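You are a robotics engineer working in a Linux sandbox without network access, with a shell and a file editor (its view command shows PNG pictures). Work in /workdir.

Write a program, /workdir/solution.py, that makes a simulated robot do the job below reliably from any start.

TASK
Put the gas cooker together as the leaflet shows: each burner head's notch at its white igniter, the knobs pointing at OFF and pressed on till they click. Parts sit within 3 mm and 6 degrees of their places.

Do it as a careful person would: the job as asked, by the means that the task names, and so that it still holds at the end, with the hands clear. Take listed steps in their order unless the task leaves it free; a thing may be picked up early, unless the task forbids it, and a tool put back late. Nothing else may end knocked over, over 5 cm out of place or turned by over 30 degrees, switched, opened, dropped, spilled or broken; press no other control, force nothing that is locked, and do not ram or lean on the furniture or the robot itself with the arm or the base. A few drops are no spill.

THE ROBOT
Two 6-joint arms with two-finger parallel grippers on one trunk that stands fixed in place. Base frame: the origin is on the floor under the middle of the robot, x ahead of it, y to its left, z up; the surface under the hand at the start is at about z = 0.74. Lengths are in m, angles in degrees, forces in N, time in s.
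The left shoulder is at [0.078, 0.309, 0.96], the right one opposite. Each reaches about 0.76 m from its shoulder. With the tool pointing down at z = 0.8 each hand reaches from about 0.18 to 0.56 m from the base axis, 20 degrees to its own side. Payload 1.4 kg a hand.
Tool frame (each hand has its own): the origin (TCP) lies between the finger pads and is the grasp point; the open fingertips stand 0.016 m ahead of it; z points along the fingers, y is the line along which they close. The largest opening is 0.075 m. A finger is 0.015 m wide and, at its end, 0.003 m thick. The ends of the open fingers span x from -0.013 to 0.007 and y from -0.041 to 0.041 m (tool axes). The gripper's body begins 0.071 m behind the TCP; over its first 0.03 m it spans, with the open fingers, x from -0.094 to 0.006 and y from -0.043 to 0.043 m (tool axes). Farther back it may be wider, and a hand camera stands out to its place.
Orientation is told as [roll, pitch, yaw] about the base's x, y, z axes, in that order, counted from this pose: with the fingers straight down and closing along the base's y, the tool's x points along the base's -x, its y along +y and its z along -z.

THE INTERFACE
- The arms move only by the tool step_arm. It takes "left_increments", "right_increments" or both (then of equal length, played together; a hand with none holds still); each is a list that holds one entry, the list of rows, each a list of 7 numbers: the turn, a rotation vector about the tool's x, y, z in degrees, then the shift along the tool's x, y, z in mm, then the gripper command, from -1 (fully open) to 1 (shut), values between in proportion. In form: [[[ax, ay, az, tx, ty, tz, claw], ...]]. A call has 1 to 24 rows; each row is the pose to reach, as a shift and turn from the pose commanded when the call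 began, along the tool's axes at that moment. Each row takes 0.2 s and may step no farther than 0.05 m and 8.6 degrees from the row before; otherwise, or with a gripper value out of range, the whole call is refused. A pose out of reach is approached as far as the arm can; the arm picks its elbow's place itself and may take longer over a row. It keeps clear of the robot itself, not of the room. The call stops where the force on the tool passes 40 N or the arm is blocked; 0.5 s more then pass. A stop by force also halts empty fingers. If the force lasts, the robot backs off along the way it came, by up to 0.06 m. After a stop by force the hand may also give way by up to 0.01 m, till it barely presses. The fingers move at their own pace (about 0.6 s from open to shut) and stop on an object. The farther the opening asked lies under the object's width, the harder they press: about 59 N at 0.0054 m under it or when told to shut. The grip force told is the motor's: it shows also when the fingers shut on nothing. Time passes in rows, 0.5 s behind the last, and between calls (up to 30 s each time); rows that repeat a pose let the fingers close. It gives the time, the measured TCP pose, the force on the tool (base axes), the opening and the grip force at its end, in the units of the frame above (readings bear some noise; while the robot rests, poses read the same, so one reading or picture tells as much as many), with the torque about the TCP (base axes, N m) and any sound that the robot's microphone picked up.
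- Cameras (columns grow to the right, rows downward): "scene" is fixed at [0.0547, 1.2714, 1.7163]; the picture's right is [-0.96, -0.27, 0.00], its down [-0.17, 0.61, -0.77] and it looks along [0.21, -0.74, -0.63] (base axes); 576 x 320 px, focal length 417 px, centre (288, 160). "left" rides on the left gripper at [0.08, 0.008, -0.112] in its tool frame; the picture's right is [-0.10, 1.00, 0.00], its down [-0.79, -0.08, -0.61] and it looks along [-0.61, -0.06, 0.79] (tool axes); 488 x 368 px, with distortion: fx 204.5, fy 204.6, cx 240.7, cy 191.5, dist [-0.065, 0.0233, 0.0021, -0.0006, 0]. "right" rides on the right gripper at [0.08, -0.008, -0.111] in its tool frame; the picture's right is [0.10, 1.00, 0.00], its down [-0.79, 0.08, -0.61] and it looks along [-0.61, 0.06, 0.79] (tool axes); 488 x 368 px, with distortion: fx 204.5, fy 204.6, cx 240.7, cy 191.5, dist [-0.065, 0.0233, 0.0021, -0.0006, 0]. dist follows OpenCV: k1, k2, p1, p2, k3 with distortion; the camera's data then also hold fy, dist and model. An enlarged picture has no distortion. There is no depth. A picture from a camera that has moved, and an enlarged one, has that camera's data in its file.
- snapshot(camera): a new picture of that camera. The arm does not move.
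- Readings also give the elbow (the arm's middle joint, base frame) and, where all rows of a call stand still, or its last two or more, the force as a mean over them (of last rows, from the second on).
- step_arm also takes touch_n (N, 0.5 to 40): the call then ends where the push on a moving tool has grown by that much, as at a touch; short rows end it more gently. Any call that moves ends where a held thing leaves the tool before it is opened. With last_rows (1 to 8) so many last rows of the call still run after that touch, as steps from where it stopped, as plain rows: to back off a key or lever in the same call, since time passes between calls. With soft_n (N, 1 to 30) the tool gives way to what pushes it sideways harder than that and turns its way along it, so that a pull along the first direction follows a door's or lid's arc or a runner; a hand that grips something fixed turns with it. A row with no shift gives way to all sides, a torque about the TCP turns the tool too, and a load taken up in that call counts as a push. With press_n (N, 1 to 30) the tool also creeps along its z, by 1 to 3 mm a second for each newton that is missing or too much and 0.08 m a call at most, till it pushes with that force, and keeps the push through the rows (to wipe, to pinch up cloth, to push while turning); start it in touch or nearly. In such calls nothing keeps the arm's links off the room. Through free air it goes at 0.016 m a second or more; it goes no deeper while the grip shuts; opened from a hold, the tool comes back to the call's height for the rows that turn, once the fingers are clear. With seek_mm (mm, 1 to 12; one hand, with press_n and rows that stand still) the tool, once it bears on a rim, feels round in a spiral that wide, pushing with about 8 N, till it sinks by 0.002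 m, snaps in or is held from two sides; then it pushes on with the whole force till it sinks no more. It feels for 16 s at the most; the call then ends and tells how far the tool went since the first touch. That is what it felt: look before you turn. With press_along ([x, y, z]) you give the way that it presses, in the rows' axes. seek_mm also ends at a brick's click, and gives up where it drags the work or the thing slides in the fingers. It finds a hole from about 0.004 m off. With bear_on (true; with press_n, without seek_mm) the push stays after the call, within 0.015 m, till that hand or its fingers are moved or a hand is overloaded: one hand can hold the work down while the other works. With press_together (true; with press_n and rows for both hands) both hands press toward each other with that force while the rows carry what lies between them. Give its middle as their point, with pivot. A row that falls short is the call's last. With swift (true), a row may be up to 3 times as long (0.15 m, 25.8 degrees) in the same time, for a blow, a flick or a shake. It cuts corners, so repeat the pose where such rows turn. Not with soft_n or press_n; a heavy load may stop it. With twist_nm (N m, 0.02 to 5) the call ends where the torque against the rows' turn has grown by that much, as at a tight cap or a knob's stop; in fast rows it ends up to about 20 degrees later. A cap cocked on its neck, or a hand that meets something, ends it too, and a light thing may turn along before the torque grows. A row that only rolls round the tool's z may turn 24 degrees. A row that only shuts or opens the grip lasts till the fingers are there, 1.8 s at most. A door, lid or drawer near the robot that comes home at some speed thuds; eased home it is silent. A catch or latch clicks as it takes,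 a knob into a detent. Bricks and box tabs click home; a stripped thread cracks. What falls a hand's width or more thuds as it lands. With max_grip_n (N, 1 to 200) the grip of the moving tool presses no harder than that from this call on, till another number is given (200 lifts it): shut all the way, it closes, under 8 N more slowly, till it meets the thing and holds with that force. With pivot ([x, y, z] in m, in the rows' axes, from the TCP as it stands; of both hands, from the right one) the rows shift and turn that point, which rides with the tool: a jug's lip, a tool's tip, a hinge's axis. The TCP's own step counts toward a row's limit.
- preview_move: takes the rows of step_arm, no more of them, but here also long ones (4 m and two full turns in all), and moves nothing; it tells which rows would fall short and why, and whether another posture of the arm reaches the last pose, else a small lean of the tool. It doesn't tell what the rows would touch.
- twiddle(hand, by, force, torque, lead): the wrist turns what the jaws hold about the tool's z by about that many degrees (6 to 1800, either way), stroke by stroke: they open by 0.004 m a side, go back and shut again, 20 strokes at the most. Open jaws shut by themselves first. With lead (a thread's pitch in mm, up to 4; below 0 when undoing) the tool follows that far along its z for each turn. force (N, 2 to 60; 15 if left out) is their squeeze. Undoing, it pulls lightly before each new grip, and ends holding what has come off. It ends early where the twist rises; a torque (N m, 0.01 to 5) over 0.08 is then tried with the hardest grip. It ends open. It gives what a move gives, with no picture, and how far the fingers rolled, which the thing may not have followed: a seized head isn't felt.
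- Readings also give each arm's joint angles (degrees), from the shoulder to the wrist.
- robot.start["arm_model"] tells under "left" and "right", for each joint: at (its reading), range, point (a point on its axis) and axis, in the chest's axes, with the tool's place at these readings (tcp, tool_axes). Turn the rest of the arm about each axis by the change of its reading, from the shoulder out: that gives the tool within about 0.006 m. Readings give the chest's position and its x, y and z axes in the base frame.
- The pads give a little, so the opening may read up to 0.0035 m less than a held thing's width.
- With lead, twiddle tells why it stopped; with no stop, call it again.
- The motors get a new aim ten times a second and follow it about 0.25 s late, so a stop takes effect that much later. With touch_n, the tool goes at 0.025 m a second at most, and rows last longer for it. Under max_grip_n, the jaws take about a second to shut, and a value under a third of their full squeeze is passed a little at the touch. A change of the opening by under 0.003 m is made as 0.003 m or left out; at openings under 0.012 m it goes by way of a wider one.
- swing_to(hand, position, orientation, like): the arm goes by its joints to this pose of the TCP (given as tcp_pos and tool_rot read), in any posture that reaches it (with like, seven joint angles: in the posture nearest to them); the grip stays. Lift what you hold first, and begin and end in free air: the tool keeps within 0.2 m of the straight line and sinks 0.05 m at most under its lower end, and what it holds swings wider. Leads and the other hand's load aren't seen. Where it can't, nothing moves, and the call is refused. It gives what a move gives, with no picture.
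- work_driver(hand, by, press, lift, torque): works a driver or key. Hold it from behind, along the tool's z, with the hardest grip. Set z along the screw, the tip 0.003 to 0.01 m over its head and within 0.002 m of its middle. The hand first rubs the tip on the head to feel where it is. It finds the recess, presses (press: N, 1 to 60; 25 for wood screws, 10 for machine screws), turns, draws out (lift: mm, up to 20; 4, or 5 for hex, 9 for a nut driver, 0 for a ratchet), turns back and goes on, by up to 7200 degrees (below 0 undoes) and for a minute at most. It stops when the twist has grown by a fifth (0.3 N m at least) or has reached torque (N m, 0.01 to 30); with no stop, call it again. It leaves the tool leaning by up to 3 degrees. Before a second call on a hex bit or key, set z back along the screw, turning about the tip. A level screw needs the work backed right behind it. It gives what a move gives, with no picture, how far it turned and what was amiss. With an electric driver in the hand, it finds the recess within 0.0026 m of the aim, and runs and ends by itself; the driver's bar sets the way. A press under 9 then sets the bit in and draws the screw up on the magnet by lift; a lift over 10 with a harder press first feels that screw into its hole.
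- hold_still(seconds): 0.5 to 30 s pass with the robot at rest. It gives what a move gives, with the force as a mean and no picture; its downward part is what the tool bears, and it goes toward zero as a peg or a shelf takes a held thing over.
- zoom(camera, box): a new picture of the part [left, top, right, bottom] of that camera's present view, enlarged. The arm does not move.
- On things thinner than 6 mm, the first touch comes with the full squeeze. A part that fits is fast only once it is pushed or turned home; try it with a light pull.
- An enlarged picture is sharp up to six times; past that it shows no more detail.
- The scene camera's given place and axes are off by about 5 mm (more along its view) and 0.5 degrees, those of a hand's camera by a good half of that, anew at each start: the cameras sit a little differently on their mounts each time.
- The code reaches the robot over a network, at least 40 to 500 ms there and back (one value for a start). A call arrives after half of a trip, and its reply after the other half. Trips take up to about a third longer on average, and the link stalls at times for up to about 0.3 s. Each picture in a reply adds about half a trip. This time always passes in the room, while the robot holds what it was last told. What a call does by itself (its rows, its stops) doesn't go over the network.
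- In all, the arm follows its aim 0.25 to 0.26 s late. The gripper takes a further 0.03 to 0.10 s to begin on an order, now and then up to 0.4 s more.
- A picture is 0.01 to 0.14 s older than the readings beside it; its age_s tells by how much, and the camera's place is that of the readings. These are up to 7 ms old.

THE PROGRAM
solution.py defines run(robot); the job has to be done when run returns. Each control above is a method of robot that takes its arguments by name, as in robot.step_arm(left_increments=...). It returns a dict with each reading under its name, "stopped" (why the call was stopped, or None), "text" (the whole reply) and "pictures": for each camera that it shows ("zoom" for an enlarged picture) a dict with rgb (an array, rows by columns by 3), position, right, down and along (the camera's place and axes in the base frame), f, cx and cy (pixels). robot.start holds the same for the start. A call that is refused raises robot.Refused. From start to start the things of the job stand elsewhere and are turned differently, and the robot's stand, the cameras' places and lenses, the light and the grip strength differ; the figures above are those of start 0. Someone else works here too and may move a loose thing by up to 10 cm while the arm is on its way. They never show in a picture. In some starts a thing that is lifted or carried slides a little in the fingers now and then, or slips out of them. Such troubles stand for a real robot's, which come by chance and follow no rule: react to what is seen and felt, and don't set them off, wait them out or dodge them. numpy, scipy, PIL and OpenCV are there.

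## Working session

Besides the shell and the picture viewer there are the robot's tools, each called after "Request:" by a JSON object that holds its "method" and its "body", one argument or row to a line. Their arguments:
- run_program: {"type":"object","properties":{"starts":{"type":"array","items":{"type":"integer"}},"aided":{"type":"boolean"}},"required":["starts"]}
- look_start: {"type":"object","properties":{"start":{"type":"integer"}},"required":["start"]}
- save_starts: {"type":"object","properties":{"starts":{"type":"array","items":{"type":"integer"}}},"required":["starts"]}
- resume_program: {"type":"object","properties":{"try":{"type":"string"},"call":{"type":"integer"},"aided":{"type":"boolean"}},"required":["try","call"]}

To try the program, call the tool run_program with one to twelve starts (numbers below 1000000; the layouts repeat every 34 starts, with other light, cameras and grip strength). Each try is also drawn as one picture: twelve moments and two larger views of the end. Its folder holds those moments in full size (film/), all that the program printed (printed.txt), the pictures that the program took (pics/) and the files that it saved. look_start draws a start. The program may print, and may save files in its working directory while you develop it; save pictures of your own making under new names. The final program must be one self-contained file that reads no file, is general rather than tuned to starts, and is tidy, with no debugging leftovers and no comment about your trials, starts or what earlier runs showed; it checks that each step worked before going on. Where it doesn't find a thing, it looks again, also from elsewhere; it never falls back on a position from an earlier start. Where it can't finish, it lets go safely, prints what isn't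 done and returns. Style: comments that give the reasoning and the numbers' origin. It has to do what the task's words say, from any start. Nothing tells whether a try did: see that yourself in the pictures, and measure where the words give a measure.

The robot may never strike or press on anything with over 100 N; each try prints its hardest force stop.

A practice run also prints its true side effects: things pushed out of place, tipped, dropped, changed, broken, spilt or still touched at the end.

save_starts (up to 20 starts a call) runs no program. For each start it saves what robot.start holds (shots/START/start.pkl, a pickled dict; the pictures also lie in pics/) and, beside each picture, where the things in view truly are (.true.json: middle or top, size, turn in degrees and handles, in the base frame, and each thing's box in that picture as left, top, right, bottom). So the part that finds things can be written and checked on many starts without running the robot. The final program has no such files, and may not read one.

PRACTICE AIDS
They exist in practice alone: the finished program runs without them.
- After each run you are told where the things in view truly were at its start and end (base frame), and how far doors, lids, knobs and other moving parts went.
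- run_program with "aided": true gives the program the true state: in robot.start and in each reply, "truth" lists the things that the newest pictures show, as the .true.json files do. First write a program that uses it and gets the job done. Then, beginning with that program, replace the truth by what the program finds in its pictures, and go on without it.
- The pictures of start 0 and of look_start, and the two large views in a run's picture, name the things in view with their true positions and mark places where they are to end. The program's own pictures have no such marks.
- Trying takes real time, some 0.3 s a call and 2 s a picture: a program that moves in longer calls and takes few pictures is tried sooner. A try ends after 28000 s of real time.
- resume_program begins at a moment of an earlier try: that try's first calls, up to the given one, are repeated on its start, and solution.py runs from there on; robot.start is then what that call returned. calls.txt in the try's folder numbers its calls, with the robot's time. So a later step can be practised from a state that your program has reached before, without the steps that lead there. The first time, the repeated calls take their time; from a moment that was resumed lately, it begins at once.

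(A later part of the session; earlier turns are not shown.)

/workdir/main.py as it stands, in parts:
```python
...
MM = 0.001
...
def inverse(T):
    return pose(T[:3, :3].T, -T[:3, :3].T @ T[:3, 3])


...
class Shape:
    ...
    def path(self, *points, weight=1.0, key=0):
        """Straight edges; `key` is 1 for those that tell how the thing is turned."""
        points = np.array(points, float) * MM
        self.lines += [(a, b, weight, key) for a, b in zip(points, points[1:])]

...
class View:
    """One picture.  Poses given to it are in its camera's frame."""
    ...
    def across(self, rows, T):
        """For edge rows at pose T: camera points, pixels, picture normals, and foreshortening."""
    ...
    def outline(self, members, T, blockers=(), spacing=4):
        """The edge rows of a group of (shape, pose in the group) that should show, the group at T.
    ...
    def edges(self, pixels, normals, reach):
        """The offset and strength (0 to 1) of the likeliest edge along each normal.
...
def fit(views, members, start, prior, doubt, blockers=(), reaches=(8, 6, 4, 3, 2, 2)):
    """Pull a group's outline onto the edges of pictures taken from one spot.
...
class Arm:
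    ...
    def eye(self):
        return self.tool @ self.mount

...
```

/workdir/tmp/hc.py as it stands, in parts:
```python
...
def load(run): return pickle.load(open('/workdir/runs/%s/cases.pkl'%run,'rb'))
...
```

View /workdir/tmp/m.png

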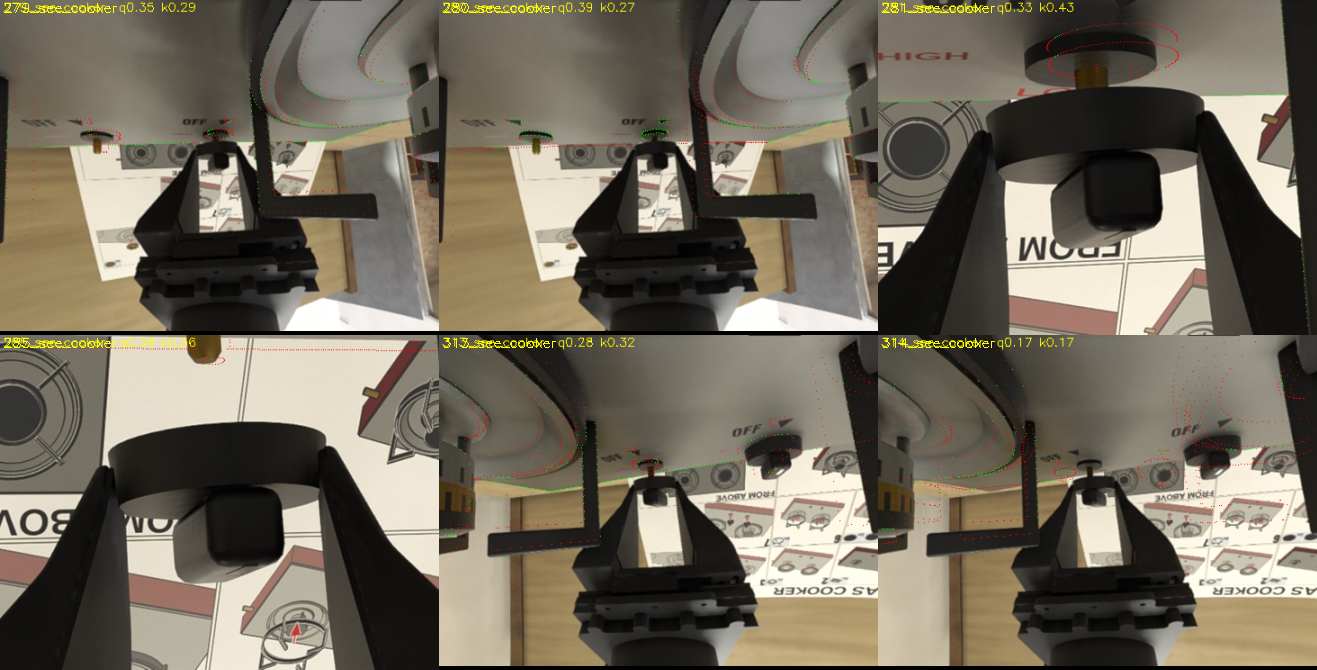

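```bash
cd /workdir && sed -n '1,/^def locate/p' src/c_vision.py
```

```text
# ---------------------------------------------------------------- fitting shapes to pictures

def read_image(image, where):
    where = where.astype(np.float32)
    return cv2.remap(image, where[..., 0], where[..., 1], cv2.INTER_LINEAR, borderMode=cv2.BORDER_REPLICATE)


class View:
    """One picture.  Poses given to it are in its camera's frame."""

    def __init__(self, picture):
        self.image = cv2.GaussianBlur(picture["rgb"].astype(np.float32), (0, 0), 0.8)
        self.size = np.array(self.image.shape[1::-1])
        self.focal = np.array([picture["f"], picture.get("fy", picture["f"])], np.float32)
        self.dist = picture.get("dist")
        # An enlarged picture counts from the corner of its first pixel, a plain one from the middle.
        self.centre = np.array([picture["cx"], picture["cy"]], np.float32) - (0.5 if self.dist is None else 0)
        left, _, right = np.linalg.svd(np.c_[picture["right"], picture["down"], picture["along"]])
        self.told = pose(left @ right, picture["position"])
        grain = self.image - cv2.GaussianBlur(self.image, (0, 0), 1.5)
        self.noise = max(0.25, 1.5 * float(np.median(np.abs(grain[::2, ::2]))))
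        self.fresh = np.ones(self.image.shape[:2], np.float32)  # 0 where an edge is accounted for
        self.ridges, self.maps = None, {}

    def project(self, points):
        depth = np.maximum(points[..., 2], 1e-3)
        x, y = points[..., 0] / depth, points[..., 1] / depth
        if self.dist is not None:
            k1, k2, p1, p2, _ = self.dist
            r2 = x * x + y * y
            k = 1 + r2 * (k1 + k2 * r2)
            x, y = x * k + 2 * p1 * x * y + p2 * (r2 + 2 * x * x), y * k + p1 * (r2 + 2 * y * y) + 2 * p2 * x * y
        return np.stack([x, y], -1) * self.focal + self.centre

    def inside(self, pixels, margin=3):
        return np.all((pixels > margin) & (pixels < self.size - 1 - margin), axis=-1)

    def across(self, rows, T):
        """For edge rows at pose T: camera points, pixels, picture normals, and foreshortening."""
        points = carried(T, rows[:, :3])
        pixels = self.project(points)
        along = self.project(points + 1e-4 * rows[:, 3:6] @ T[:3, :3].T) - pixels
        length = np.linalg.norm(along, axis=1) + 1e-12
        normals = np.column_stack([-along[:, 1], along[:, 0]]) / length[:, None]
        return points, pixels, normals, length * 1e4 * points[:, 2] / self.focal[0]

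    def outline(self, members, T, blockers=(), spacing=4):
        """The edge rows of a group of (shape, pose in the group) that should show, the group at T.

        Blockers are (shape, pose, margin); the margin covers the doubt about where they are."""
        groups = []
        for shape, place in members:
            eye = inverse(T @ place)[:3, 3]
            rows = shape.sample(eye, spacing * np.linalg.norm(eye) / self.focal[0])
            rows[:, :3], rows[:, 3:6] = carried(place, rows[:, :3]), rows[:, 3:6] @ place[:3, :3].T
            groups.append(rows)
        rows = np.vstack(groups)
        points, pixels, _, shown = self.across(rows, T)
        rows[:, 6] *= np.minimum(shown, 1)
        keep = (shown > 0.2) & self.inside(pixels) & (points[:, 2] > 0.02)
        rows, points = rows[keep], points[keep]
        for shape, place, margin in [(s, T @ p, -0.2 * MM) for s, p in members] + list(blockers):
            back = inverse(place)
            keep = ~shape.hides(carried(back, points), back[:3, 3], margin)
            rows, points = rows[keep], points[keep]
        # Seen edge-on, many edges fall on one line; together they count no more than two.
        cells = np.unique(self.project(points) // min(spacing, 6) @ (1, 4096), return_inverse=True)[1]
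        rows[:, 6] /= np.maximum(1, np.bincount(cells, rows[:, 6])[cells] / 2)
        return rows

    def edges(self, pixels, normals, reach):
        """The offset and strength (0 to 1) of the likeliest edge along each normal.

        Only sharp steps that run along the expected edge count, which leaves out shadows and grain."""
        half = math.ceil(reach) + 4
        steps = np.arange(-half, half + 1.0)
        line = pixels[:, None] + steps[None, :, None] * normals[:, None]
        along = np.column_stack([normals[:, 1], -normals[:, 0]])[:, None]
        a, b, c = (read_image(self.image, line + o * along) for o in (-1.5, 0, 1.5))
        mean = (a + b + c) / 3
        slope = np.sqrt(((mean[:, 2:] - mean[:, :-2]) ** 2).mean(2)) / 2
        askew = np.sqrt(((a - c) ** 2).mean(2))[:, 4:-4] / 3
        peak, before, after = slope[:, 3:-3], slope[:, 2:-4], slope[:, 4:-2]
        ridge = peak - np.minimum.reduce([slope[:, :-6], slope[:, 1:-5], slope[:, 5:-1], slope[:, 6:]])
        good = (peak >= before) & (peak > after) & (ridge > 1.5 * self.noise) & (askew < 0.6 * peak)
        strength = good * ridge / (np.abs(ridge) + 5 * self.noise) * read_image(self.fresh, line[:, 4:-4])
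        offset = steps[4:-4] + np.clip(0.5 * (before - after) / np.minimum(before - 2 * peak + after, -1e-6), -0.5, 0.5)
        best = np.arange(len(pixels)), np.argmax(strength * np.exp(-2 * (offset / reach) ** 2), 1)
        return offset[best], strength[best]

    def strike(self, members, T):
        """Let the edges that lie within a millimetre of a known group's outline count no more."""
        points, pixels, normals, _ = self.across(self.outline(members, T, spacing=1.5), T)
        offset, strength = self.edges(pixels, normals, max(2, MM * self.focal[0] / points[:, 2].mean()))
        for x, y in (pixels + offset[:, None] * normals)[strength > 0.1]:
            cv2.circle(self.fresh, (round(x), round(y)), 2, 0, -1)
        self.ridges, self.maps = None, {}

    def edge_maps(self, slack):
        """For 12 directions, how well an edge within `slack` pixels agrees, less the clutter there."""
        if self.ridges is None:
            gx, gy = (cv2.Sobel(self.image, cv2.CV_32F, *order) / 8 for order in ((1, 0), (0, 1)))
            a, b = (gx * gx - gy * gy).mean(2), (2 * gx * gy).mean(2)
            angle = 0.5 * np.arctan2(cv2.GaussianBlur(b, (0, 0), 1), cv2.GaussianBlur(a, (0, 0), 1))
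            slope = np.hypot(a, b) ** 0.5
            pixels = np.stack(np.meshgrid(*map(np.arange, self.size)), -1).astype(np.float32)
            normals = np.stack([np.cos(angle), np.sin(angle)], -1)
            beside = [read_image(slope, pixels + o * normals) for o in (-1, 1, -2, 2, -3, 3)]
            ridge = slope - np.minimum.reduce(beside[2:])
            good = (slope >= beside[0]) & (slope >= beside[1]) & (ridge > 2 * self.noise)
            strength = good * ridge / (np.abs(ridge) + 8 * self.noise) * self.fresh
            self.ridges = [strength * np.maximum(np.cos(2 * angle - k * math.pi / 6), 0) ** 4 for k in range(12)]
        if slack not in self.maps:
            disc = cv2.getStructuringElement(cv2.MORPH_ELLIPSE, (2 * round(0.7 * slack) + 1,) * 2)
            maps = np.array([cv2.GaussianBlur(cv2.dilate(r, disc), (0, 0), 0.45 * slack) for r in self.ridges])
            maps -= 0.7 * maps.mean(0)
            maps[:, [0, -1]] = maps[:, :, [0, -1]] = 0
            self.maps[slack] = maps
        return self.maps[slack]

    def scores(self, rows, T, shifts, slack, all_round=False):
        """How well the edge rows agree with the picture, at T moved by each shift of its own frame.

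        `all_round` gives the worst of four directions' scores, so that a lone straight edge counts for nothing."""
        if len(rows) < 4:
            return np.zeros(len(shifts))
        points, _, normals, _ = self.across(rows, T)
        angle = np.arctan2(normals[:, 1], normals[:, 0])
        direction = np.round(angle * 12 / math.pi).astype(int) % 12
        weights = rows[:, 6:7] * (np.cos(angle[:, None] - np.arange(4) * 45 * DEG) ** 4 if all_round else 1)
        maps, result = self.edge_maps(slack), []
        for part in np.array_split(shifts @ T[:3, :3].T, 1 + len(shifts) * len(rows) // 100000):
            pixels = self.project(points.astype(np.float32) + part[:, None].astype(np.float32))
            pixels = np.clip(np.rint(pixels), 0, self.size - 1).astype(int)
            result.append((maps[direction, pixels[..., 1], pixels[..., 0]] @ weights / weights.sum(0)).min(1))
        return np.concatenate(result)

    def equations(self, rows, T, reach):
        """How the pose moves each edge point across its edge, how far it should, with what weight, and which way."""
        points, pixels, normals, _ = self.across(rows, T)
        offset, strength = self.edges(pixels, normals, reach)
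        rate = np.column_stack([((self.project(points + 1e-5 * axis) - pixels) * normals).sum(1) * 1e5
                                for axis in T[:3, :3].T])
        return np.hstack([rate, np.cross(rows[:, :3], rate)]), offset, strength, rows[:, 6], normals


class Sighting:
    """A fitted pose with its covariance.

    quality, keyed: the shares of the outline, and of its key edges, that lie on edges of the picture;
    length, key_length: how much of each is in sight;
    weakest: the least share among edges of one direction, which is near 0 where just a line was matched."""

    def __init__(self, place, covariance=None, quality=0.0, keyed=0.0, length=0.0, key_length=0.0, weakest=0.0):
        self.place, self.covariance, self.quality, self.keyed = place, covariance, quality, keyed
        self.length, self.key_length, self.weakest = length, key_length, weakest

    @property
    def key_missed(self):
        """The key edges should show, but do not."""
        return self.key_length > 12 and self.keyed < 0.3


def fit(views, members, start, prior, doubt, blockers=(), reaches=(8, 6, 4, 3, 2, 2)):
    """Pull a group's outline onto the edges of pictures taken from one spot.

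    `doubt` holds the standard deviations of `prior` along and about the group's own axes."""
    T, stiffness = start, np.diag(np.asarray(doubt, float) ** -2)
    for i, reach in enumerate(reaches):
        if i % 3 == 0:
            outlines = [view.outline(members, T, blockers) for view in views]
        if sum(map(len, outlines)) < 12:
            return Sighting(T)
        found = [view.equations(rows, T, reach) for view, rows in zip(views, outlines) if len(rows)]
        rate, offset, strength, weight, normals = (np.concatenate(column) for column in zip(*found))
        step, home = np.zeros(6), between(T, prior)
        for power in (1, 2, 2, 2):                      # points far from their edge count less and less
            miss = (offset - rate @ step) / max(0.5, reach / 4)
            w = weight * strength / (1 + miss ** 2) ** power / max(1, reach / 2) ** 2
            normal = rate.T @ (rate * w[:, None]) + stiffness
            step = np.linalg.solve(normal, rate.T @ (w * offset) + stiffness @ home)
        T = T @ from_vector(step)
    on_edge = np.minimum(2 * strength, 1) * np.exp(-0.5 * ((offset - rate @ step) / 0.8) ** 2)
    key = weight * (np.vstack(outlines)[:, 7] == 1)
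    facing = weight * np.cos(np.arctan2(*normals.T) - np.arange(0, 180, 30)[:, None] * DEG) ** 8
    return Sighting(T, np.linalg.inv(normal), weight @ on_edge / weight.sum(), key @ on_edge / (key.sum() + 3),
                    weight.sum(), key.sum(), (facing @ on_edge / (facing.sum(1) + 3)).min())


def search(views, members, prior, doubt, blockers=(), reach=0.008, yaws=(0.0,), tries=2):
    """Scan the first view for the group within `reach` of the prior, then fit the best matches."""
    view = views[0]
    pixel = np.linalg.norm(prior[:3, 3]) / view.focal[0]
    slack = int(np.clip(reach / pixel / 10, 3, 8))
    shifts = grid(reach, slack * pixel)
    if abs(view.told[2, :3] @ prior[:3, 2]) < 0.9:      # what lies on its side is still sought on the level
        shifts = shifts @ view.told[:3, :3] @ prior[:3, :3]
    starts = []
    for yaw in yaws:
        T = prior @ flat(0, 0, 0, yaw)
        scores = view.scores(view.outline(members, T, blockers, 8), T, shifts, slack)
        for _ in range(tries):
            best = np.argmax(scores)
            starts.append((scores[best], T @ pose(position=shifts[best])))
            scores[np.linalg.norm(shifts - shifts[best], axis=1) < 2.5 * slack * pixel] = -1
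    starts.sort(key=lambda start: -start[0])
    reaches = (2 * slack, 1.6 * slack, 1.3 * slack, 8, 6, 4, 3, 2, 2)
    best = Sighting(prior)
    for _, T in starts[:tries]:
        seen = fit(views, members, T, T, doubt, blockers, sorted(reaches, reverse=True))
        best = max(best, seen, key=lambda s: s.quality)
        if best.quality > 0.7:
            break
    return best


def find_turn(view, shape, T, period):
    """The pose turned about its own axis to where the key edges agree best with the picture."""
    eye = inverse(T)[:3, 3]
    rows = shape.sample(eye, 4 * np.linalg.norm(eye) / view.focal[0])
    rows = rows[rows[:, 7] > 0]
    poses = [T @ flat(0, 0, 0, yaw) for yaw in np.arange(-period / 2, period / 2, 2 * DEG)]
    return max(poses, key=lambda P: view.scores(rows, P, np.zeros((1, 3)), 4)[0])


def locate(view, kind, prior, doubt, blockers, reach, trust=1.0, tries=13):
```

```bash
cd /workdir && sed -n '1,/^def cooker_shape/p' src/b_shapes.py; for r in runs/03[0-3]_*; do n=$(grep -c -E 'see_cooker  q0.[0-4]' $r/out.txt 2>/dev/null); m=$(grep -c -E 'see_cooker  q0.[0-3]' $r/out.txt 2>/dev/null); echo -n "$(basename $r):$n/$m "; done
```

```text
# ---------------------------------------------------------------- shapes

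class Shape:
    """Edges that show in a picture, and solids that hide edges and stand in the hand's way."""

    def __init__(self):
        self.arcs, self.lines, self.sides, self.fillets, self.tubes, self.hulls = [], [], [], [], [], []

    def arc(self, radius, z, centre=(0, 0), gap=0.0, weight=1.0, under=False):
        """A level circle, left open for `gap` to each side of its -y; one `under` a thing shows only from below."""
        self.arcs.append((np.array([*centre, z]) * MM, radius * MM, gap, weight, under))

    def path(self, *points, weight=1.0, key=0):
        """Straight edges; `key` is 1 for those that tell how the thing is turned."""
        points = np.array(points, float) * MM
        self.lines += [(a, b, weight, key) for a, b in zip(points, points[1:])]

    def tube(self, radius, low, high, centre=(0, 0), bore=0.0, weight=1.0):
        """An upright cylinder; with a weight, its two side outlines count as edges."""
        self.tubes.append(np.array([*centre, bore, radius, low, high]) * MM)
        if weight:
            self.sides.append((np.array(centre) * MM, radius * MM, low * MM, high * MM, weight))

    def solid(self, corners):
        planes = ConvexHull(np.array(corners, float) * MM).equations
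        self.hulls.append(np.unique(planes.round(7), axis=0))

    def box(self, low, high, yaw=0.0):
        self.solid([turn_z(yaw) @ (x, y, z) for x in (low[0], high[0])
                    for y in (low[1], high[1]) for z in (low[2], high[2])])

    def spigot(self, radius, high, bore=0.0):
        """The chamfered boss under a part.  Its face tells a part that lies upside down."""
        self.tube(radius, 1.5, high, bore=bore, weight=0.5)
        self.arc(radius, 1.5, weight=0.5)
        self.arc(radius - 1.5, 0, weight=2, under=True)

    def handle(self, half_x, half_y, low, high, radius):
        """A bar with rounded edges.  It tells the turn only but for a half, so its key is 0.5."""
        x, y, z = half_x - radius, half_y - radius, high - radius
        corners = np.array([(x, y, z), (-x, y, z), (-x, -y, z), (x, -y, z)])
        for a, b in zip(corners, np.roll(corners, 1, 0)):
            self.fillets += [(a * MM, b * MM, radius * MM, np.sign(a + b)),
                             (a * MM, np.r_[a[:2], low + radius] * MM, radius * MM, np.sign(a) * (1, 1, 0))]
        rims = [c + radius * np.sign(c) * axis for c in corners for axis in np.eye(3)]
        self.solid(rims + [(*rim[:2], low) for rim in rims])

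    def sample(self, eye, step):
        """Rows of point (3), direction (3), weight and key, `step` apart along all edges."""
        def spread(length):
            n = max(1, round(length / step))
            return (np.arange(n) + 0.5) / n

        rows = [np.zeros((0, 8))]
        for centre, radius, gap, weight, under in self.arcs:
            if under and eye[2] > centre[2]:
                continue
            span = 2 * (math.pi - gap)
            a = gap - math.pi / 2 + span * spread(radius * span)
            c, s, o = np.cos(a), np.sin(a), 0 * a
            rows.append(np.column_stack([centre + radius * np.column_stack([c, s, o]), -s, c, o, o + weight, o]))
        lines = list(self.lines)
        for centre, radius, low, high, weight in self.sides:
            dx, dy = eye[:2] - centre
            if math.hypot(dx, dy) > 1.1 * radius:
                for side in (-1, 1):
                    a = math.atan2(dy, dx) + side * math.acos(radius / math.hypot(dx, dy))
                    foot = np.array([centre[0] + radius * math.cos(a), centre[1] + radius * math.sin(a), low])
                    lines.append((foot, foot + (high - low) * UP, weight, 0))
        for a, b, radius, outward in self.fillets:      # a rounded edge shows where the line of sight grazes it
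            side = np.cross(b - a, eye - a)
            side *= radius / np.linalg.norm(side)
            lines += [(a + s, b + s, 1.0, 0.5) for s in (side, -side) if (s * outward >= 0).all()]
        for a, b, weight, key in lines:
            length = np.linalg.norm(b - a)
            t = spread(length)[:, None]
            rows.append(np.hstack([a + t * (b - a), 0 * t + [*(b - a) / length, weight, key]]))
        return np.vstack(rows)

    @cached_property
    def edge_points(self):
        ends = [end for line in self.lines for end in line[:2]]
        return np.vstack([self.sample(UP, 6 * MM)[:, :3], *ends])

    def hides(self, points, eye, grow):
        """Which points lie behind the solids, grown by `grow`, as seen from the eye."""
        ray = eye - points
        hidden = np.zeros(len(points), bool)
        rise = np.where(np.abs(ray[:, 2]) < 1e-9, 1e-9, ray[:, 2])
        run = (ray[:, :2] ** 2).sum(1) + 1e-12
        for x, y, bore, radius, low, high in self.tubes:
            a, b = (low - grow - points[:, 2]) / rise, (high + grow - points[:, 2]) / rise
            enter, leave = np.maximum(np.minimum(a, b), 0), np.minimum(np.maximum(a, b), 1)
            start = points[:, :2] - (x, y)
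            nearest = np.clip(-(start * ray[:, :2]).sum(1) / run, enter, leave)
            r = np.linalg.norm(start + np.array([nearest, enter, leave])[..., None] * ray[:, :2], axis=2)
            hidden |= (leave > enter) & (r[0] < radius + grow) & (r[1:].max(0) > (bore - grow if bore else -1))
        for planes in self.hulls:
            rate = ray @ planes[:, :3].T
            rate[np.abs(rate) < 1e-12] = 1e-12
            t = (grow - points @ planes[:, :3].T - planes[:, 3]) / rate
            hidden |= np.where(rate < 0, t, 0).max(1, initial=0) < np.where(rate > 0, t, 1).min(1, initial=1)
        return hidden

    def gaps(self, points):
        """A lower bound of each point's distance from the solids."""
        gap = np.full(len(points), 1.0)
        for x, y, bore, radius, low, high in self.tubes:
            r = np.hypot(points[:, 0] - x, points[:, 1] - y)
            across = np.maximum(r - radius, bore - r) if bore else r - radius
            gap = np.minimum(gap, np.maximum(across, np.maximum(points[:, 2] - high, low - points[:, 2])))
        for planes in self.hulls:
            gap = np.minimum(gap, (points @ planes[:, :3].T + planes[:, 3]).max(1))
        return gap


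# All sizes below were measured in enlarged pictures of the things themselves.
# The cooker's frame: middle of the top sheet, +y from the knobs to the burners (toward OFF).
LARGE, SMALL = (-102.0, 39.5), (102.0, 39.5)            # the burners' axes
SPINDLES = (-46.0, -86.5), (46.0, -86.5)
HALF_X, HALF_Y = 196.2, 124.7


def cooker_shape():
030_start16:0/0 030_start2:10/10 031_start37:1/0 031_start38:3/0 031_start40:2/0 031_start42:15/0 031_start44:1/1 031_start46:7/0 031_start47:34/17 031_start53:1/0 031_start54:3/1 031_start57:0/0 031_start58:1/0 031_start59:84/25 032_start49:3/1 032_start51:2/0 032_start55:0/0 032_start60:1/0 032_start61:1/0 032_start65:1/0 032_start76:8/0 032_start78:0/0 032_start80:2/0 032_start87:7/0 032_start88:5/1 032_start91:1/0 033_start110:0/0 033_start68:0/0 033_start69:22/0 033_start70:2/1 033_start73:29/15 033_start75:5/0 033_start77:0/0 033_start79:51/13 033_start82:1/0 033_start84:0/0 033_start86:11/3 033_start90:0/0 
```

```bash
cd /workdir && cat > tmp/t15.py <<'E'
import sys,pickle,time;sys.path[:0]=['/workdir','/workdir/tmp']
from main import *
np.set_printoptions(precision=1,suppress=True,linewidth=200)
out=[]
for run in sys.argv[1:]:
    L=pickle.load(open(f'runs/{run}/log.pkl','rb'));first=None;load=None
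    for l in L:
        if l['who'] in('see_load',): load=l
        if l['who']=='see_cooker':
            if len(l['pics'])==1 and (first is None or first['n']!=l['n']-1 or first['pics'][0]['rgb'] is not l['pics'][0]['rgb']): first=l;last=l
            elif len(l['pics'])==1: last=l
            else:
                if len(first['members'])>=10 and load and load['kind']=='knob': out.append(dict(run=run,first=first,last=last,fit=l,load=load))
                first=None
pickle.dump(out,open('tmp/knobcases.pkl','wb'));print(len(out))
E
python tmp/t15.py 031_start47 031_start59 033_start73 033_start79 033_start69 033_start86 031_start42 032_start87 033_start75; ls -la tmp/knobcases.pkl
cat > tmp/t16.py <<'E'
import sys,pickle,time;sys.path[:0]=['/workdir','/workdir/tmp']
from main import *
np.set_printoptions(precision=1,suppress=True,linewidth=200)
C=pickle.load(open('tmp/knobcases.pkl','rb'))
def own(c,views,T):
    m=c['first']['members'];b=list(c['first']['blockers'])+[(s,T@p,2*MM) for s,p in m[1:]]
    return [fit([v],m[:1],T,T,[1e-6]*6,b,(2,)) for v in views]
if __name__=='__main__':
  for c in C:
    views=[View(p) for p in c['fit']['pics']];T=c['fit']['place'];eye=inverse(T)[:3,3]/MM
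    s=own(c,views,T)
    print(c['run'][4:],c['fit']['n'],'eye',eye.round(),'q %.2f %.2f %.2f own %.2f/%.0f %.2f/%.0f'%(c['first']['quality'],c['last']['quality'],c['fit']['quality'],s[0].quality,s[0].length,s[1].quality,s[1].length))
E
python tmp/t16.py | awk '{printf "%s | ", $0; if (NR%2==0) print ""}' | cut -c1-200 | head -90
```

```text
245
-rw-r--r-- 1 agent agent 268833048 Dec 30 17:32 tmp/knobcases.pkl
start47 254 eye [28. 56. 88.] q 0.60 0.60 0.57 own 0.59/182 0.00/0 | start47 257 eye [26. 56. 67.] q 0.56 0.56 0.52 own 0.51/207 0.61/160 | 
start47 260 eye [24. 56. 65.] q 0.57 0.57 0.54 own 0.47/216 0.64/200 | start47 263 eye [24. 56. 56.] q 0.55 0.55 0.52 own 0.41/206 0.60/170 | 
start47 266 eye [24. 56. 50.] q 0.54 0.54 0.46 own 0.54/199 0.03/141 | start47 269 eye [24. 55. 51.] q 0.55 0.55 0.45 own 0.54/199 0.04/140 | 
start47 271 eye [24. 56. 91.] q 0.57 0.57 0.50 own 0.48/127 0.12/92 | start47 283 eye [-1. 53. 88.] q 0.43 0.43 0.40 own 0.27/121 0.00/37 | 
start47 287 eye [-9. 59. 65.] q 0.38 0.38 0.31 own 0.31/146 0.14/252 | start47 291 eye [-7. 56. 65.] q 0.41 0.41 0.31 own 0.32/148 0.10/230 | 
start47 295 eye [-7. 55. 65.] q 0.41 0.41 0.31 own 0.29/154 0.11/237 | start47 299 eye [-6. 55. 65.] q 0.41 0.41 0.31 own 0.30/154 0.13/238 | 
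start47 303 eye [-6. 55. 59.] q 0.39 0.39 0.29 own 0.33/149 0.10/252 | start47 307 eye [-4. 56. 57.] q 0.38 0.38 0.31 own 0.26/136 0.13/210 | 
start47 311 eye [-5. 55. 52.] q 0.39 0.36 0.35 own 0.42/126 0.21/167 | start47 315 eye [-3. 54. 53.] q 0.40 0.40 0.36 own 0.40/123 0.27/176 | 
start47 318 eye [-5. 58. 90.] q 0.45 0.45 0.35 own 0.13/63 0.00/107 | start47 321 eye [ 82. 162. 193.] q 0.62 0.62 0.61 own 0.37/93 0.44/107 | 
start47 324 eye [-66. 157. 199.] q 0.67 0.67 0.65 own 0.48/81 0.33/103 | start47 327 eye [ 85. 150. 187.] q 0.63 0.63 0.57 own 0.36/85 0.24/48 | 
start47 330 eye [-72. 146. 190.] q 0.68 0.68 0.63 own 0.41/71 0.19/42 | start47 333 eye [ 83. 159. 193.] q 0.60 0.60 0.62 own 0.36/89 0.33/65 | 
start47 336 eye [-68. 156. 197.] q 0.65 0.65 0.63 own 0.40/81 0.24/64 | start59 273 eye [117.  27. 105.] q 0.51 0.51 0.47 own 0.39/130 0.18/98 | 
start59 276 eye [116.  24.  89.] q 0.55 0.55 0.48 own 0.50/118 0.31/134 | start59 279 eye [117.  26.  83.] q 0.58 0.58 0.52 own 0.44/97 0.17/114 | 
start59 282 eye [116.  23.  89.] q 0.55 0.55 0.47 own 0.49/114 0.32/130 | start59 285 eye [117.  24.  87.] q 0.57 0.57 0.50 own 0.41/110 0.17/125 | 
start59 288 eye [117.  24.  82.] q 0.57 0.57 0.51 own 0.44/97 0.15/114 | start59 291 eye [118.  23.  78.] q 0.55 0.55 0.50 own 0.28/82 0.17/82 | 
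start59 294 eye [117.  23.  73.] q 0.54 0.54 0.52 own 0.35/62 0.26/56 | start59 297 eye [117.  23.  72.] q 0.55 0.55 0.52 own 0.37/63 0.25/56 | 
start59 299 eye [118.  26. 118.] q 0.46 0.46 0.44 own 0.37/106 0.36/82 | start59 307 eye [-8. 48. 89.] q 0.43 0.42 0.42 own 0.18/122 0.00/11 | 
start59 310 eye [-8. 48. 64.] q 0.46 0.46 0.38 own 0.33/168 0.26/201 | start59 314 eye [-9. 48. 61.] q 0.44 0.38 0.33 own 0.37/160 0.14/270 | 
start59 318 eye [-8. 46. 69.] q 0.43 0.41 0.41 own 0.37/149 0.45/208 | start59 322 eye [-6. 45. 64.] q 0.43 0.43 0.35 own 0.30/166 0.15/234 | 
start59 326 eye [-7. 42. 59.] q 0.45 0.44 0.35 own 0.39/161 0.27/273 | start59 330 eye [-8. 45. 60.] q 0.45 0.42 0.34 own 0.36/161 0.12/278 | 
start59 334 eye [-2. 48. 61.] q 0.43 0.42 0.33 own 0.28/152 0.12/256 | start59 337 eye [-6. 42. 66.] q 0.45 0.45 0.35 own 0.32/167 0.06/221 | 
start59 341 eye [-3. 47. 61.] q 0.42 0.43 0.32 own 0.33/155 0.07/262 | start59 345 eye [-4. 42. 59.] q 0.45 0.45 0.34 own 0.33/161 0.15/279 | 
start59 349 eye [-8. 47. 59.] q 0.44 0.44 0.32 own 0.36/161 0.11/276 | start59 353 eye [-7. 47. 59.] q 0.44 0.44 0.32 own 0.37/163 0.10/279 | 
start59 356 eye [-3. 43. 65.] q 0.45 0.45 0.37 own 0.32/164 0.18/210 | start59 359 eye [-3. 44. 65.] q 0.45 0.45 0.36 own 0.31/168 0.17/218 | 
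start59 363 eye [-7. 48. 63.] q 0.45 0.45 0.34 own 0.32/161 0.11/249 | start59 367 eye [-6. 46. 60.] q 0.43 0.37 0.33 own 0.35/161 0.11/280 | 
start59 371 eye [-2. 42. 60.] q 0.43 0.45 0.33 own 0.30/165 0.14/281 | start59 375 eye [-2. 42. 60.] q 0.43 0.44 0.33 own 0.31/166 0.15/281 | 
start59 379 eye [-5. 47. 61.] q 0.44 0.41 0.34 own 0.35/157 0.13/272 | start59 383 eye [-1. 44. 59.] q 0.43 0.42 0.33 own 0.32/164 0.15/292 | 
start59 387 eye [-2. 46. 60.] q 0.41 0.41 0.32 own 0.37/153 0.07/250 | start59 391 eye [-2. 46. 60.] q 0.41 0.41 0.32 own 0.32/160 0.14/276 | 
start59 395 eye [-5. 47. 60.] q 0.42 0.41 0.33 own 0.35/160 0.11/274 | start59 399 eye [-1. 45. 58.] q 0.44 0.44 0.36 own 0.36/147 0.20/225 | 
start59 403 eye [ 2. 42. 52.] q 0.45 0.44 0.40 own 0.47/122 0.32/193 | start59 406 eye [ 1. 43. 51.] q 0.45 0.45 0.40 own 0.47/123 0.32/191 | 
start59 408 eye [-0. 45. 94.] q 0.47 0.47 0.46 own 0.41/79 0.72/103 | start59 411 eye [ 99. 147. 200.] q 0.59 0.59 0.60 own 0.50/94 0.57/103 | 
start59 414 eye [-47. 165. 189.] q 0.65 0.65 0.67 own 0.58/73 0.55/89 | start59 417 eye [102. 141. 198.] q 0.63 0.63 0.60 own 0.50/80 0.37/48 | 
start59 420 eye [-55. 147. 183.] q 0.67 0.67 0.63 own 0.49/63 0.30/47 | start59 423 eye [101. 146. 203.] q 0.58 0.58 0.63 own 0.44/91 0.48/68 | 
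start59 426 eye [-48. 163. 187.] q 0.61 0.61 0.61 own 0.52/73 0.33/70 | start73 332 eye [117.  20. 105.] q 0.47 0.47 0.44 own 0.34/134 0.05/55 | 
start73 335 eye [118.  21.  78.] q 0.51 0.51 0.49 own 0.55/105 0.49/116 | start73 338 eye [118.  21.  80.] q 0.51 0.51 0.48 own 0.56/107 0.48/128 | 
start73 341 eye [119.  20.  75.] q 0.53 0.53 0.47 own 0.36/94 0.14/115 | start73 344 eye [119.  21.  70.] q 0.54 0.54 0.51 own 0.35/76 0.21/85 | 
start73 347 eye [118.  21.  67.] q 0.54 0.54 0.52 own 0.26/69 0.25/59 | start73 350 eye [119.  21.  67.] q 0.54 0.54 0.51 own 0.28/69 0.27/59 | 
start73 352 eye [120.  22. 109.] q 0.48 0.48 0.44 own 0.29/99 0.18/89 | start73 364 eye [ 26.  23. 102.] q 0.39 0.38 0.32 own 0.25/145 0.04/120 | 
start73 368 eye [26. 22. 85.] q 0.38 0.39 0.31 own 0.18/135 0.11/214 | start73 372 eye [26. 21. 81.] q 0.38 0.38 0.31 own 0.17/131 0.08/194 | 
start73 376 eye [26. 21. 75.] q 0.39 0.39 0.34 own 0.21/129 0.20/206 | start73 380 eye [26. 21. 69.] q 0.40 0.40 0.38 own 0.26/107 0.26/102 | 
start73 384 eye [26. 20. 69.] q 0.41 0.41 0.38 own 0.25/107 0.26/103 | start73 387 eye [ 27.  23. 110.] q 0.41 0.41 0.36 own 0.28/93 0.18/123 | 
start73 390 eye [103. 129. 204.] q 0.62 0.62 0.63 own 0.54/92 0.64/101 | start73 393 eye [-53. 150. 190.] q 0.67 0.67 0.69 own 0.51/71 0.44/86 | 
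start73 396 eye [103. 116. 206.] q 0.63 0.63 0.59 own 0.45/90 0.55/67 | start73 399 eye [-57. 136. 182.] q 0.62 0.62 0.56 own 0.45/66 0.15/51 | 
start73 402 eye [103. 129. 204.] q 0.59 0.59 0.65 own 0.44/83 0.80/45 | start73 405 eye [-52. 148. 191.] q 0.59 0.59 0.60 own 0.52/72 0.29/66 | 
start79 269 eye [26. 61. 76.] q 0.41 0.41 0.42 own 0.43/175 0.00/0 | start79 273 eye [10. 62. 49.] q 0.41 0.40 0.40 own 0.35/246 0.37/248 | 
start79 277 eye [ 8. 59. 52.] q 0.42 0.42 0.42 own 0.40/244 0.53/287 | start79 281 eye [10. 65. 46.] q 0.35 0.39 0.33 own 0.30/223 0.20/255 | 
start79 285 eye [ 7. 54. 59.] q 0.44 0.44 0.38 own 0.42/253 0.07/131 | start79 288 eye [ 9. 58. 44.] q 0.45 0.45 0.39 own 0.37/254 0.27/306 | 
start79 292 eye [12. 60. 46.] q 0.42 0.42 0.42 own 0.42/222 0.70/200 | start79 296 eye [11. 60. 40.] q 0.41 0.38 0.33 own 0.37/206 0.29/170 | 
start79 300 eye [ 5. 59. 38.] q 0.42 0.39 0.39 own 0.43/204 0.20/183 | start79 303 eye [ 9. 63. 83.] q 0.40 0.42 0.39 own 0.13/118 0.00/102 | 
start79 311 eye [ 9. 52. 70.] q 0.44 0.43 0.43 own 0.33/160 0.23/29 | start79 317 eye [128. 159. 197.] q 0.60 0.60 0.60 own 0.58/81 0.29/98 | 
start79 320 eye [-10. 180. 170.] q 0.64 0.64 0.66 own 0.44/87 0.37/143 | start79 323 eye [128. 152. 188.] q 0.66 0.66 0.63 own 0.49/85 0.20/41 | 
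start79 326 eye [-19. 164. 158.] q 0.63 0.63 0.54 own 0.44/86 0.09/65 | start79 329 eye [129. 157. 199.] q 0.63 0.63 0.61 own 0.57/80 0.42/73 | 
start79 332 eye [-11. 179. 173.] q 0.60 0.60 0.57 own 0.43/86 0.35/133 | start79 339 eye [ 0. 57. 73.] q 0.49 0.49 0.48 own 0.38/140 0.06/10 | 
start79 342 eye [ 8. 54. 54.] q 0.48 0.48 0.44 own 0.42/174 0.49/258 | start79 345 eye [ 8. 55. 46.] q 0.46 0.46 0.52 own 0.49/160 0.76/308 | 
start79 349 eye [ 8. 54. 39.] q 0.43 0.43 0.41 own 0.32/132 0.36/187 | start79 353 eye [ 6. 55. 42.] q 0.44 0.43 0.39 own 0.23/127 0.27/192 | 
start79 355 eye [ 7. 54. 83.] q 0.54 0.54 0.46 own 0.16/67 0.16/127 | start79 358 eye [129. 162. 195.] q 0.67 0.67 0.67 own 0.51/81 0.35/96 | 
start79 361 eye [-14. 177. 169.] q 0.64 0.64 0.48 own 0.40/64 0.36/98 | start79 364 eye [129. 151. 187.] q 0.65 0.65 0.63 own 0.45/86 0.23/40 | 
start79 367 eye [-20. 164. 156.] q 0.59 0.59 0.53 own 0.47/65 0.31/66 | start79 370 eye [129. 158. 199.] q 0.61 0.61 0.62 own 0.54/80 0.35/73 | 
start79 373 eye [-12. 180. 174.] q 0.62 0.62 0.55 own 0.44/65 0.21/87 | start69 317 eye [-123.  -63.  171.] q 0.59 0.59 0.51 own 0.44/115 0.13/157 | 
start69 320 eye [-134.  -71.  149.] q 0.63 0.63 0.57 own 0.38/100 0.06/89 | start69 323 eye [-135.  -73.  146.] q 0.64 0.64 0.59 own 0.37/94 0.02/63 | 
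start69 326 eye [-135.  -73.  149.] q 0.64 0.64 0.58 own 0.38/97 0.00/66 | start69 329 eye [-135.  -72.  148.] q 0.62 0.62 0.57 own 0.38/101 0.06/86 | 
start69 332 eye [-135.  -72.  141.] q 0.65 0.65 0.61 own 0.39/88 0.01/47 | start69 335 eye [-134.  -72.  133.] q 0.66 0.66 0.62 own 0.40/81 0.02/38 | 
start69 338 eye [-134.  -72.  133.] q 0.66 0.66 0.63 own 0.43/81 0.01/38 | start69 340 eye [-136.  -74.  179.] q 0.60 0.60 0.55 own 0.28/89 0.01/61 | 
start69 347 eye [-37. -90. 170.] q 0.51 0.51 0.44 own 0.40/99 0.13/143 | start69 350 eye [-39. -93. 153.] q 0.50 0.50 0.45 own 0.29/76 0.15/96 | 
start69 353 eye [-38. -94. 150.] q 0.48 0.48 0.46 own 0.24/62 0.16/55 | start69 356 eye [-39. -94. 148.] q 0.49 0.49 0.45 own 0.22/59 0.16/55 | 
start69 359 eye [-37. -94. 150.] q 0.48 0.48 0.45 own 0.23/59 0.14/54 | start69 362 eye [-37. -94. 150.] q 0.48 0.48 0.45 own 0.22/59 0.16/55 | 
start69 365 eye [-37. -94. 151.] q 0.49 0.49 0.46 own 0.21/61 0.16/55 | start69 368 eye [-37. -92. 146.] q 0.47 0.47 0.45 own 0.17/59 0.13/53 | 
start69 371 eye [-38. -93. 144.] q 0.48 0.48 0.45 own 0.26/58 0.07/48 | start69 374 eye [-38. -93. 137.] q 0.48 0.48 0.45 own 0.16/60 0.00/46 | 
start69 377 eye [-38. -93. 137.] q 0.49 0.49 0.45 own 0.18/61 0.00/46 | start69 379 eye [-37. -92. 186.] q 0.55 0.55 0.51 own 0.45/76 0.16/77 | 
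start69 382 eye [-110.  -39.  218.] q 0.60 0.60 0.60 own 0.72/80 0.71/75 | start69 385 eye [ 37. -67. 192.] q 0.70 0.70 0.67 own 0.71/73 0.46/91 | 
start69 388 eye [ 46. -52. 200.] q 0.70 0.70 0.65 own 0.78/61 0.14/94 | start69 391 eye [-112.  -37.  211.] q 0.66 0.66 0.53 own 0.38/85 0.78/65 | 
start69 394 eye [-110.  -38.  221.] q 0.59 0.59 0.60 own 0.73/78 0.89/62 | start69 397 eye [ 41. -68. 194.] q 0.66 0.66 0.63 own 0.59/97 0.41/163 | 
start86 336 eye [ -52. -204.  132.] q 0.59 0.59 0.52 own 0.48/145 0.64/106 | start86 339 eye [ -49. -208.  119.] q 0.58 0.58 0.54 own 0.42/134 0.26/101 | 
start86 342 eye [ -51. -208.  113.] q 0.58 0.58 0.54 own 0.39/135 0.27/94 | start86 345 eye [ -53. -207.  114.] q 0.57 0.57 0.54 own 0.37/134 0.29/90 | 
start86 348 eye [ -53. -206.  112.] q 0.58 0.58 0.55 own 0.39/136 0.28/94 | start86 351 eye [ -53. -207.  110.] q 0.58 0.58 0.56 own 0.36/135 0.30/78 | 
start86 354 eye [ -52. -207.  102.] q 0.58 0.58 0.59 own 0.38/123 0.62/23 | start86 356 eye [ -53. -210.  138.] q 0.58 0.58 0.56 own 0.42/112 0.00/0 | 
start86 363 eye [-52. -97. 150.] q 0.56 0.56 0.48 own 0.34/95 0.05/138 | start86 366 eye [-52. -94. 131.] q 0.54 0.54 0.45 own 0.32/85 0.06/138 | 
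start86 369 eye [-53. -95. 126.] q 0.54 0.54 0.45 own 0.30/80 0.02/116 | start86 372 eye [-54. -94. 122.] q 0.54 0.54 0.46 own 0.26/73 0.01/84 | 
start86 375 eye [-50. -94. 116.] q 0.53 0.53 0.49 own 0.29/71 0.01/51 | start86 378 eye [-55. -93. 116.] q 0.53 0.53 0.46 own 0.26/71 0.01/60 | 
start86 380 eye [-58. -97. 158.] q 0.57 0.57 0.50 own 0.24/68 0.01/70 | start86 383 eye [-127.  -92.  186.] q 0.61 0.61 0.62 own 0.47/78 0.35/97 | 
start86 386 eye [  12. -115.  160.] q 0.60 0.60 0.59 own 0.47/74 0.25/100 | start86 389 eye [ 22. -94. 160.] q 0.65 0.65 0.52 own 0.46/66 0.09/114 | 
start86 392 eye [  95. -132.  141.] q 0.60 0.60 0.46 own 0.40/73 0.16/74 | start86 395 eye [-127.  -78.  178.] q 0.65 0.65 0.57 own 0.47/73 0.21/45 | 
start86 398 eye [-131.  -96.  183.] q 0.59 0.59 0.60 own 0.43/96 0.36/129 | start86 401 eye [  14. -113.  164.] q 0.59 0.59 0.53 own 0.46/83 0.35/158 | 
start42 263 eye [  3. -51. 191.] q 0.59 0.59 0.58 own 0.60/126 0.52/120 | start42 266 eye [  1. -51. 165.] q 0.56 0.56 0.55 own 0.54/131 0.49/55 | 
start42 269 eye [  1. -50. 164.] q 0.56 0.56 0.55 own 0.53/130 0.47/56 | start42 272 eye [  1. -50. 164.] q 0.55 0.55 0.55 own 0.54/129 0.47/56 | 
start42 275 eye [  1. -50. 164.] q 0.56 0.56 0.55 own 0.54/129 0.48/56 | start42 278 eye [  1. -50. 158.] q 0.55 0.55 0.55 own 0.51/131 0.53/53 | 
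start42 281 eye [  1. -49. 155.] q 0.54 0.54 0.54 own 0.51/132 0.56/52 | start42 284 eye [  2. -49. 155.] q 0.55 0.55 0.54 own 0.53/132 0.56/51 | 
start42 286 eye [  2. -50. 202.] q 0.58 0.58 0.57 own 0.55/113 0.45/69 | start42 293 eye [-95. -69. 186.] q 0.49 0.49 0.45 own 0.13/87 0.04/100 | 
start42 296 eye [-99. -69. 180.] q 0.51 0.51 0.48 own 0.13/72 0.12/59 | start42 299 eye [-101.  -68.  169.] q 0.52 0.52 0.50 own 0.09/64 0.00/45 | 
start42 302 eye [-101.  -69.  170.] q 0.52 0.52 0.50 own 0.12/62 0.00/41 | start42 305 eye [-101.  -69.  168.] q 0.52 0.52 0.49 own 0.09/62 0.01/45 | 
```

```bash
cd /workdir && cat > tmp/t17.py <<'E'
from t16 import *
def draw(view,pic,members,T,blockers,name,col=None):
    im=np.ascontiguousarray(pic['rgb'][...,::-1]);im=(255*(im/255.)**.7).astype(np.uint8)
    rows=view.outline(members,T,blockers,6)
    if len(rows):
        _,px,nm,_=view.across(rows,T);o,s=view.edges(px,nm,2)
        for p,oo,ss in zip(px,o,s): cv2.circle(im,(int(p[0]+.5),int(p[1]+.5)),1,(0,255,0) if ss>.25 and abs(oo)<1 else (0,0,255),-1)
    cv2.putText(im,name,(3,14),0,.5,(0,255,255),1)
    return cv2.resize(im,(440,332))
def sheet(ims,cols=4,name='tmp/m.png'):
    while len(ims)%cols: ims.append(ims[0]*0)
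    cv2.imwrite(name,np.vstack([np.hstack(ims[i:i+cols]) for i in range(0,len(ims),cols)]))
PICK=[('47',266),('47',291),('59',279),('59',330),('73',368),('73',341),('69',323),('69',359),('86',366),('86',342),('42',299),('79',296)]
def get(r,n): return next(c for c in C if c['run'].endswith(r) and c['fit']['n']==n)
if __name__=='__main__':
    ims=[]
    for r,n in PICK:
        c=get(r,n);p=c['fit']['pics'][1];ims.append(draw(View(p),p,c['fit']['members'],c['fit']['place'],c['fit']['blockers'],f'{r} {n}'))
    sheet(ims)
E
python tmp/t17.py
```

```text
(no output)
```

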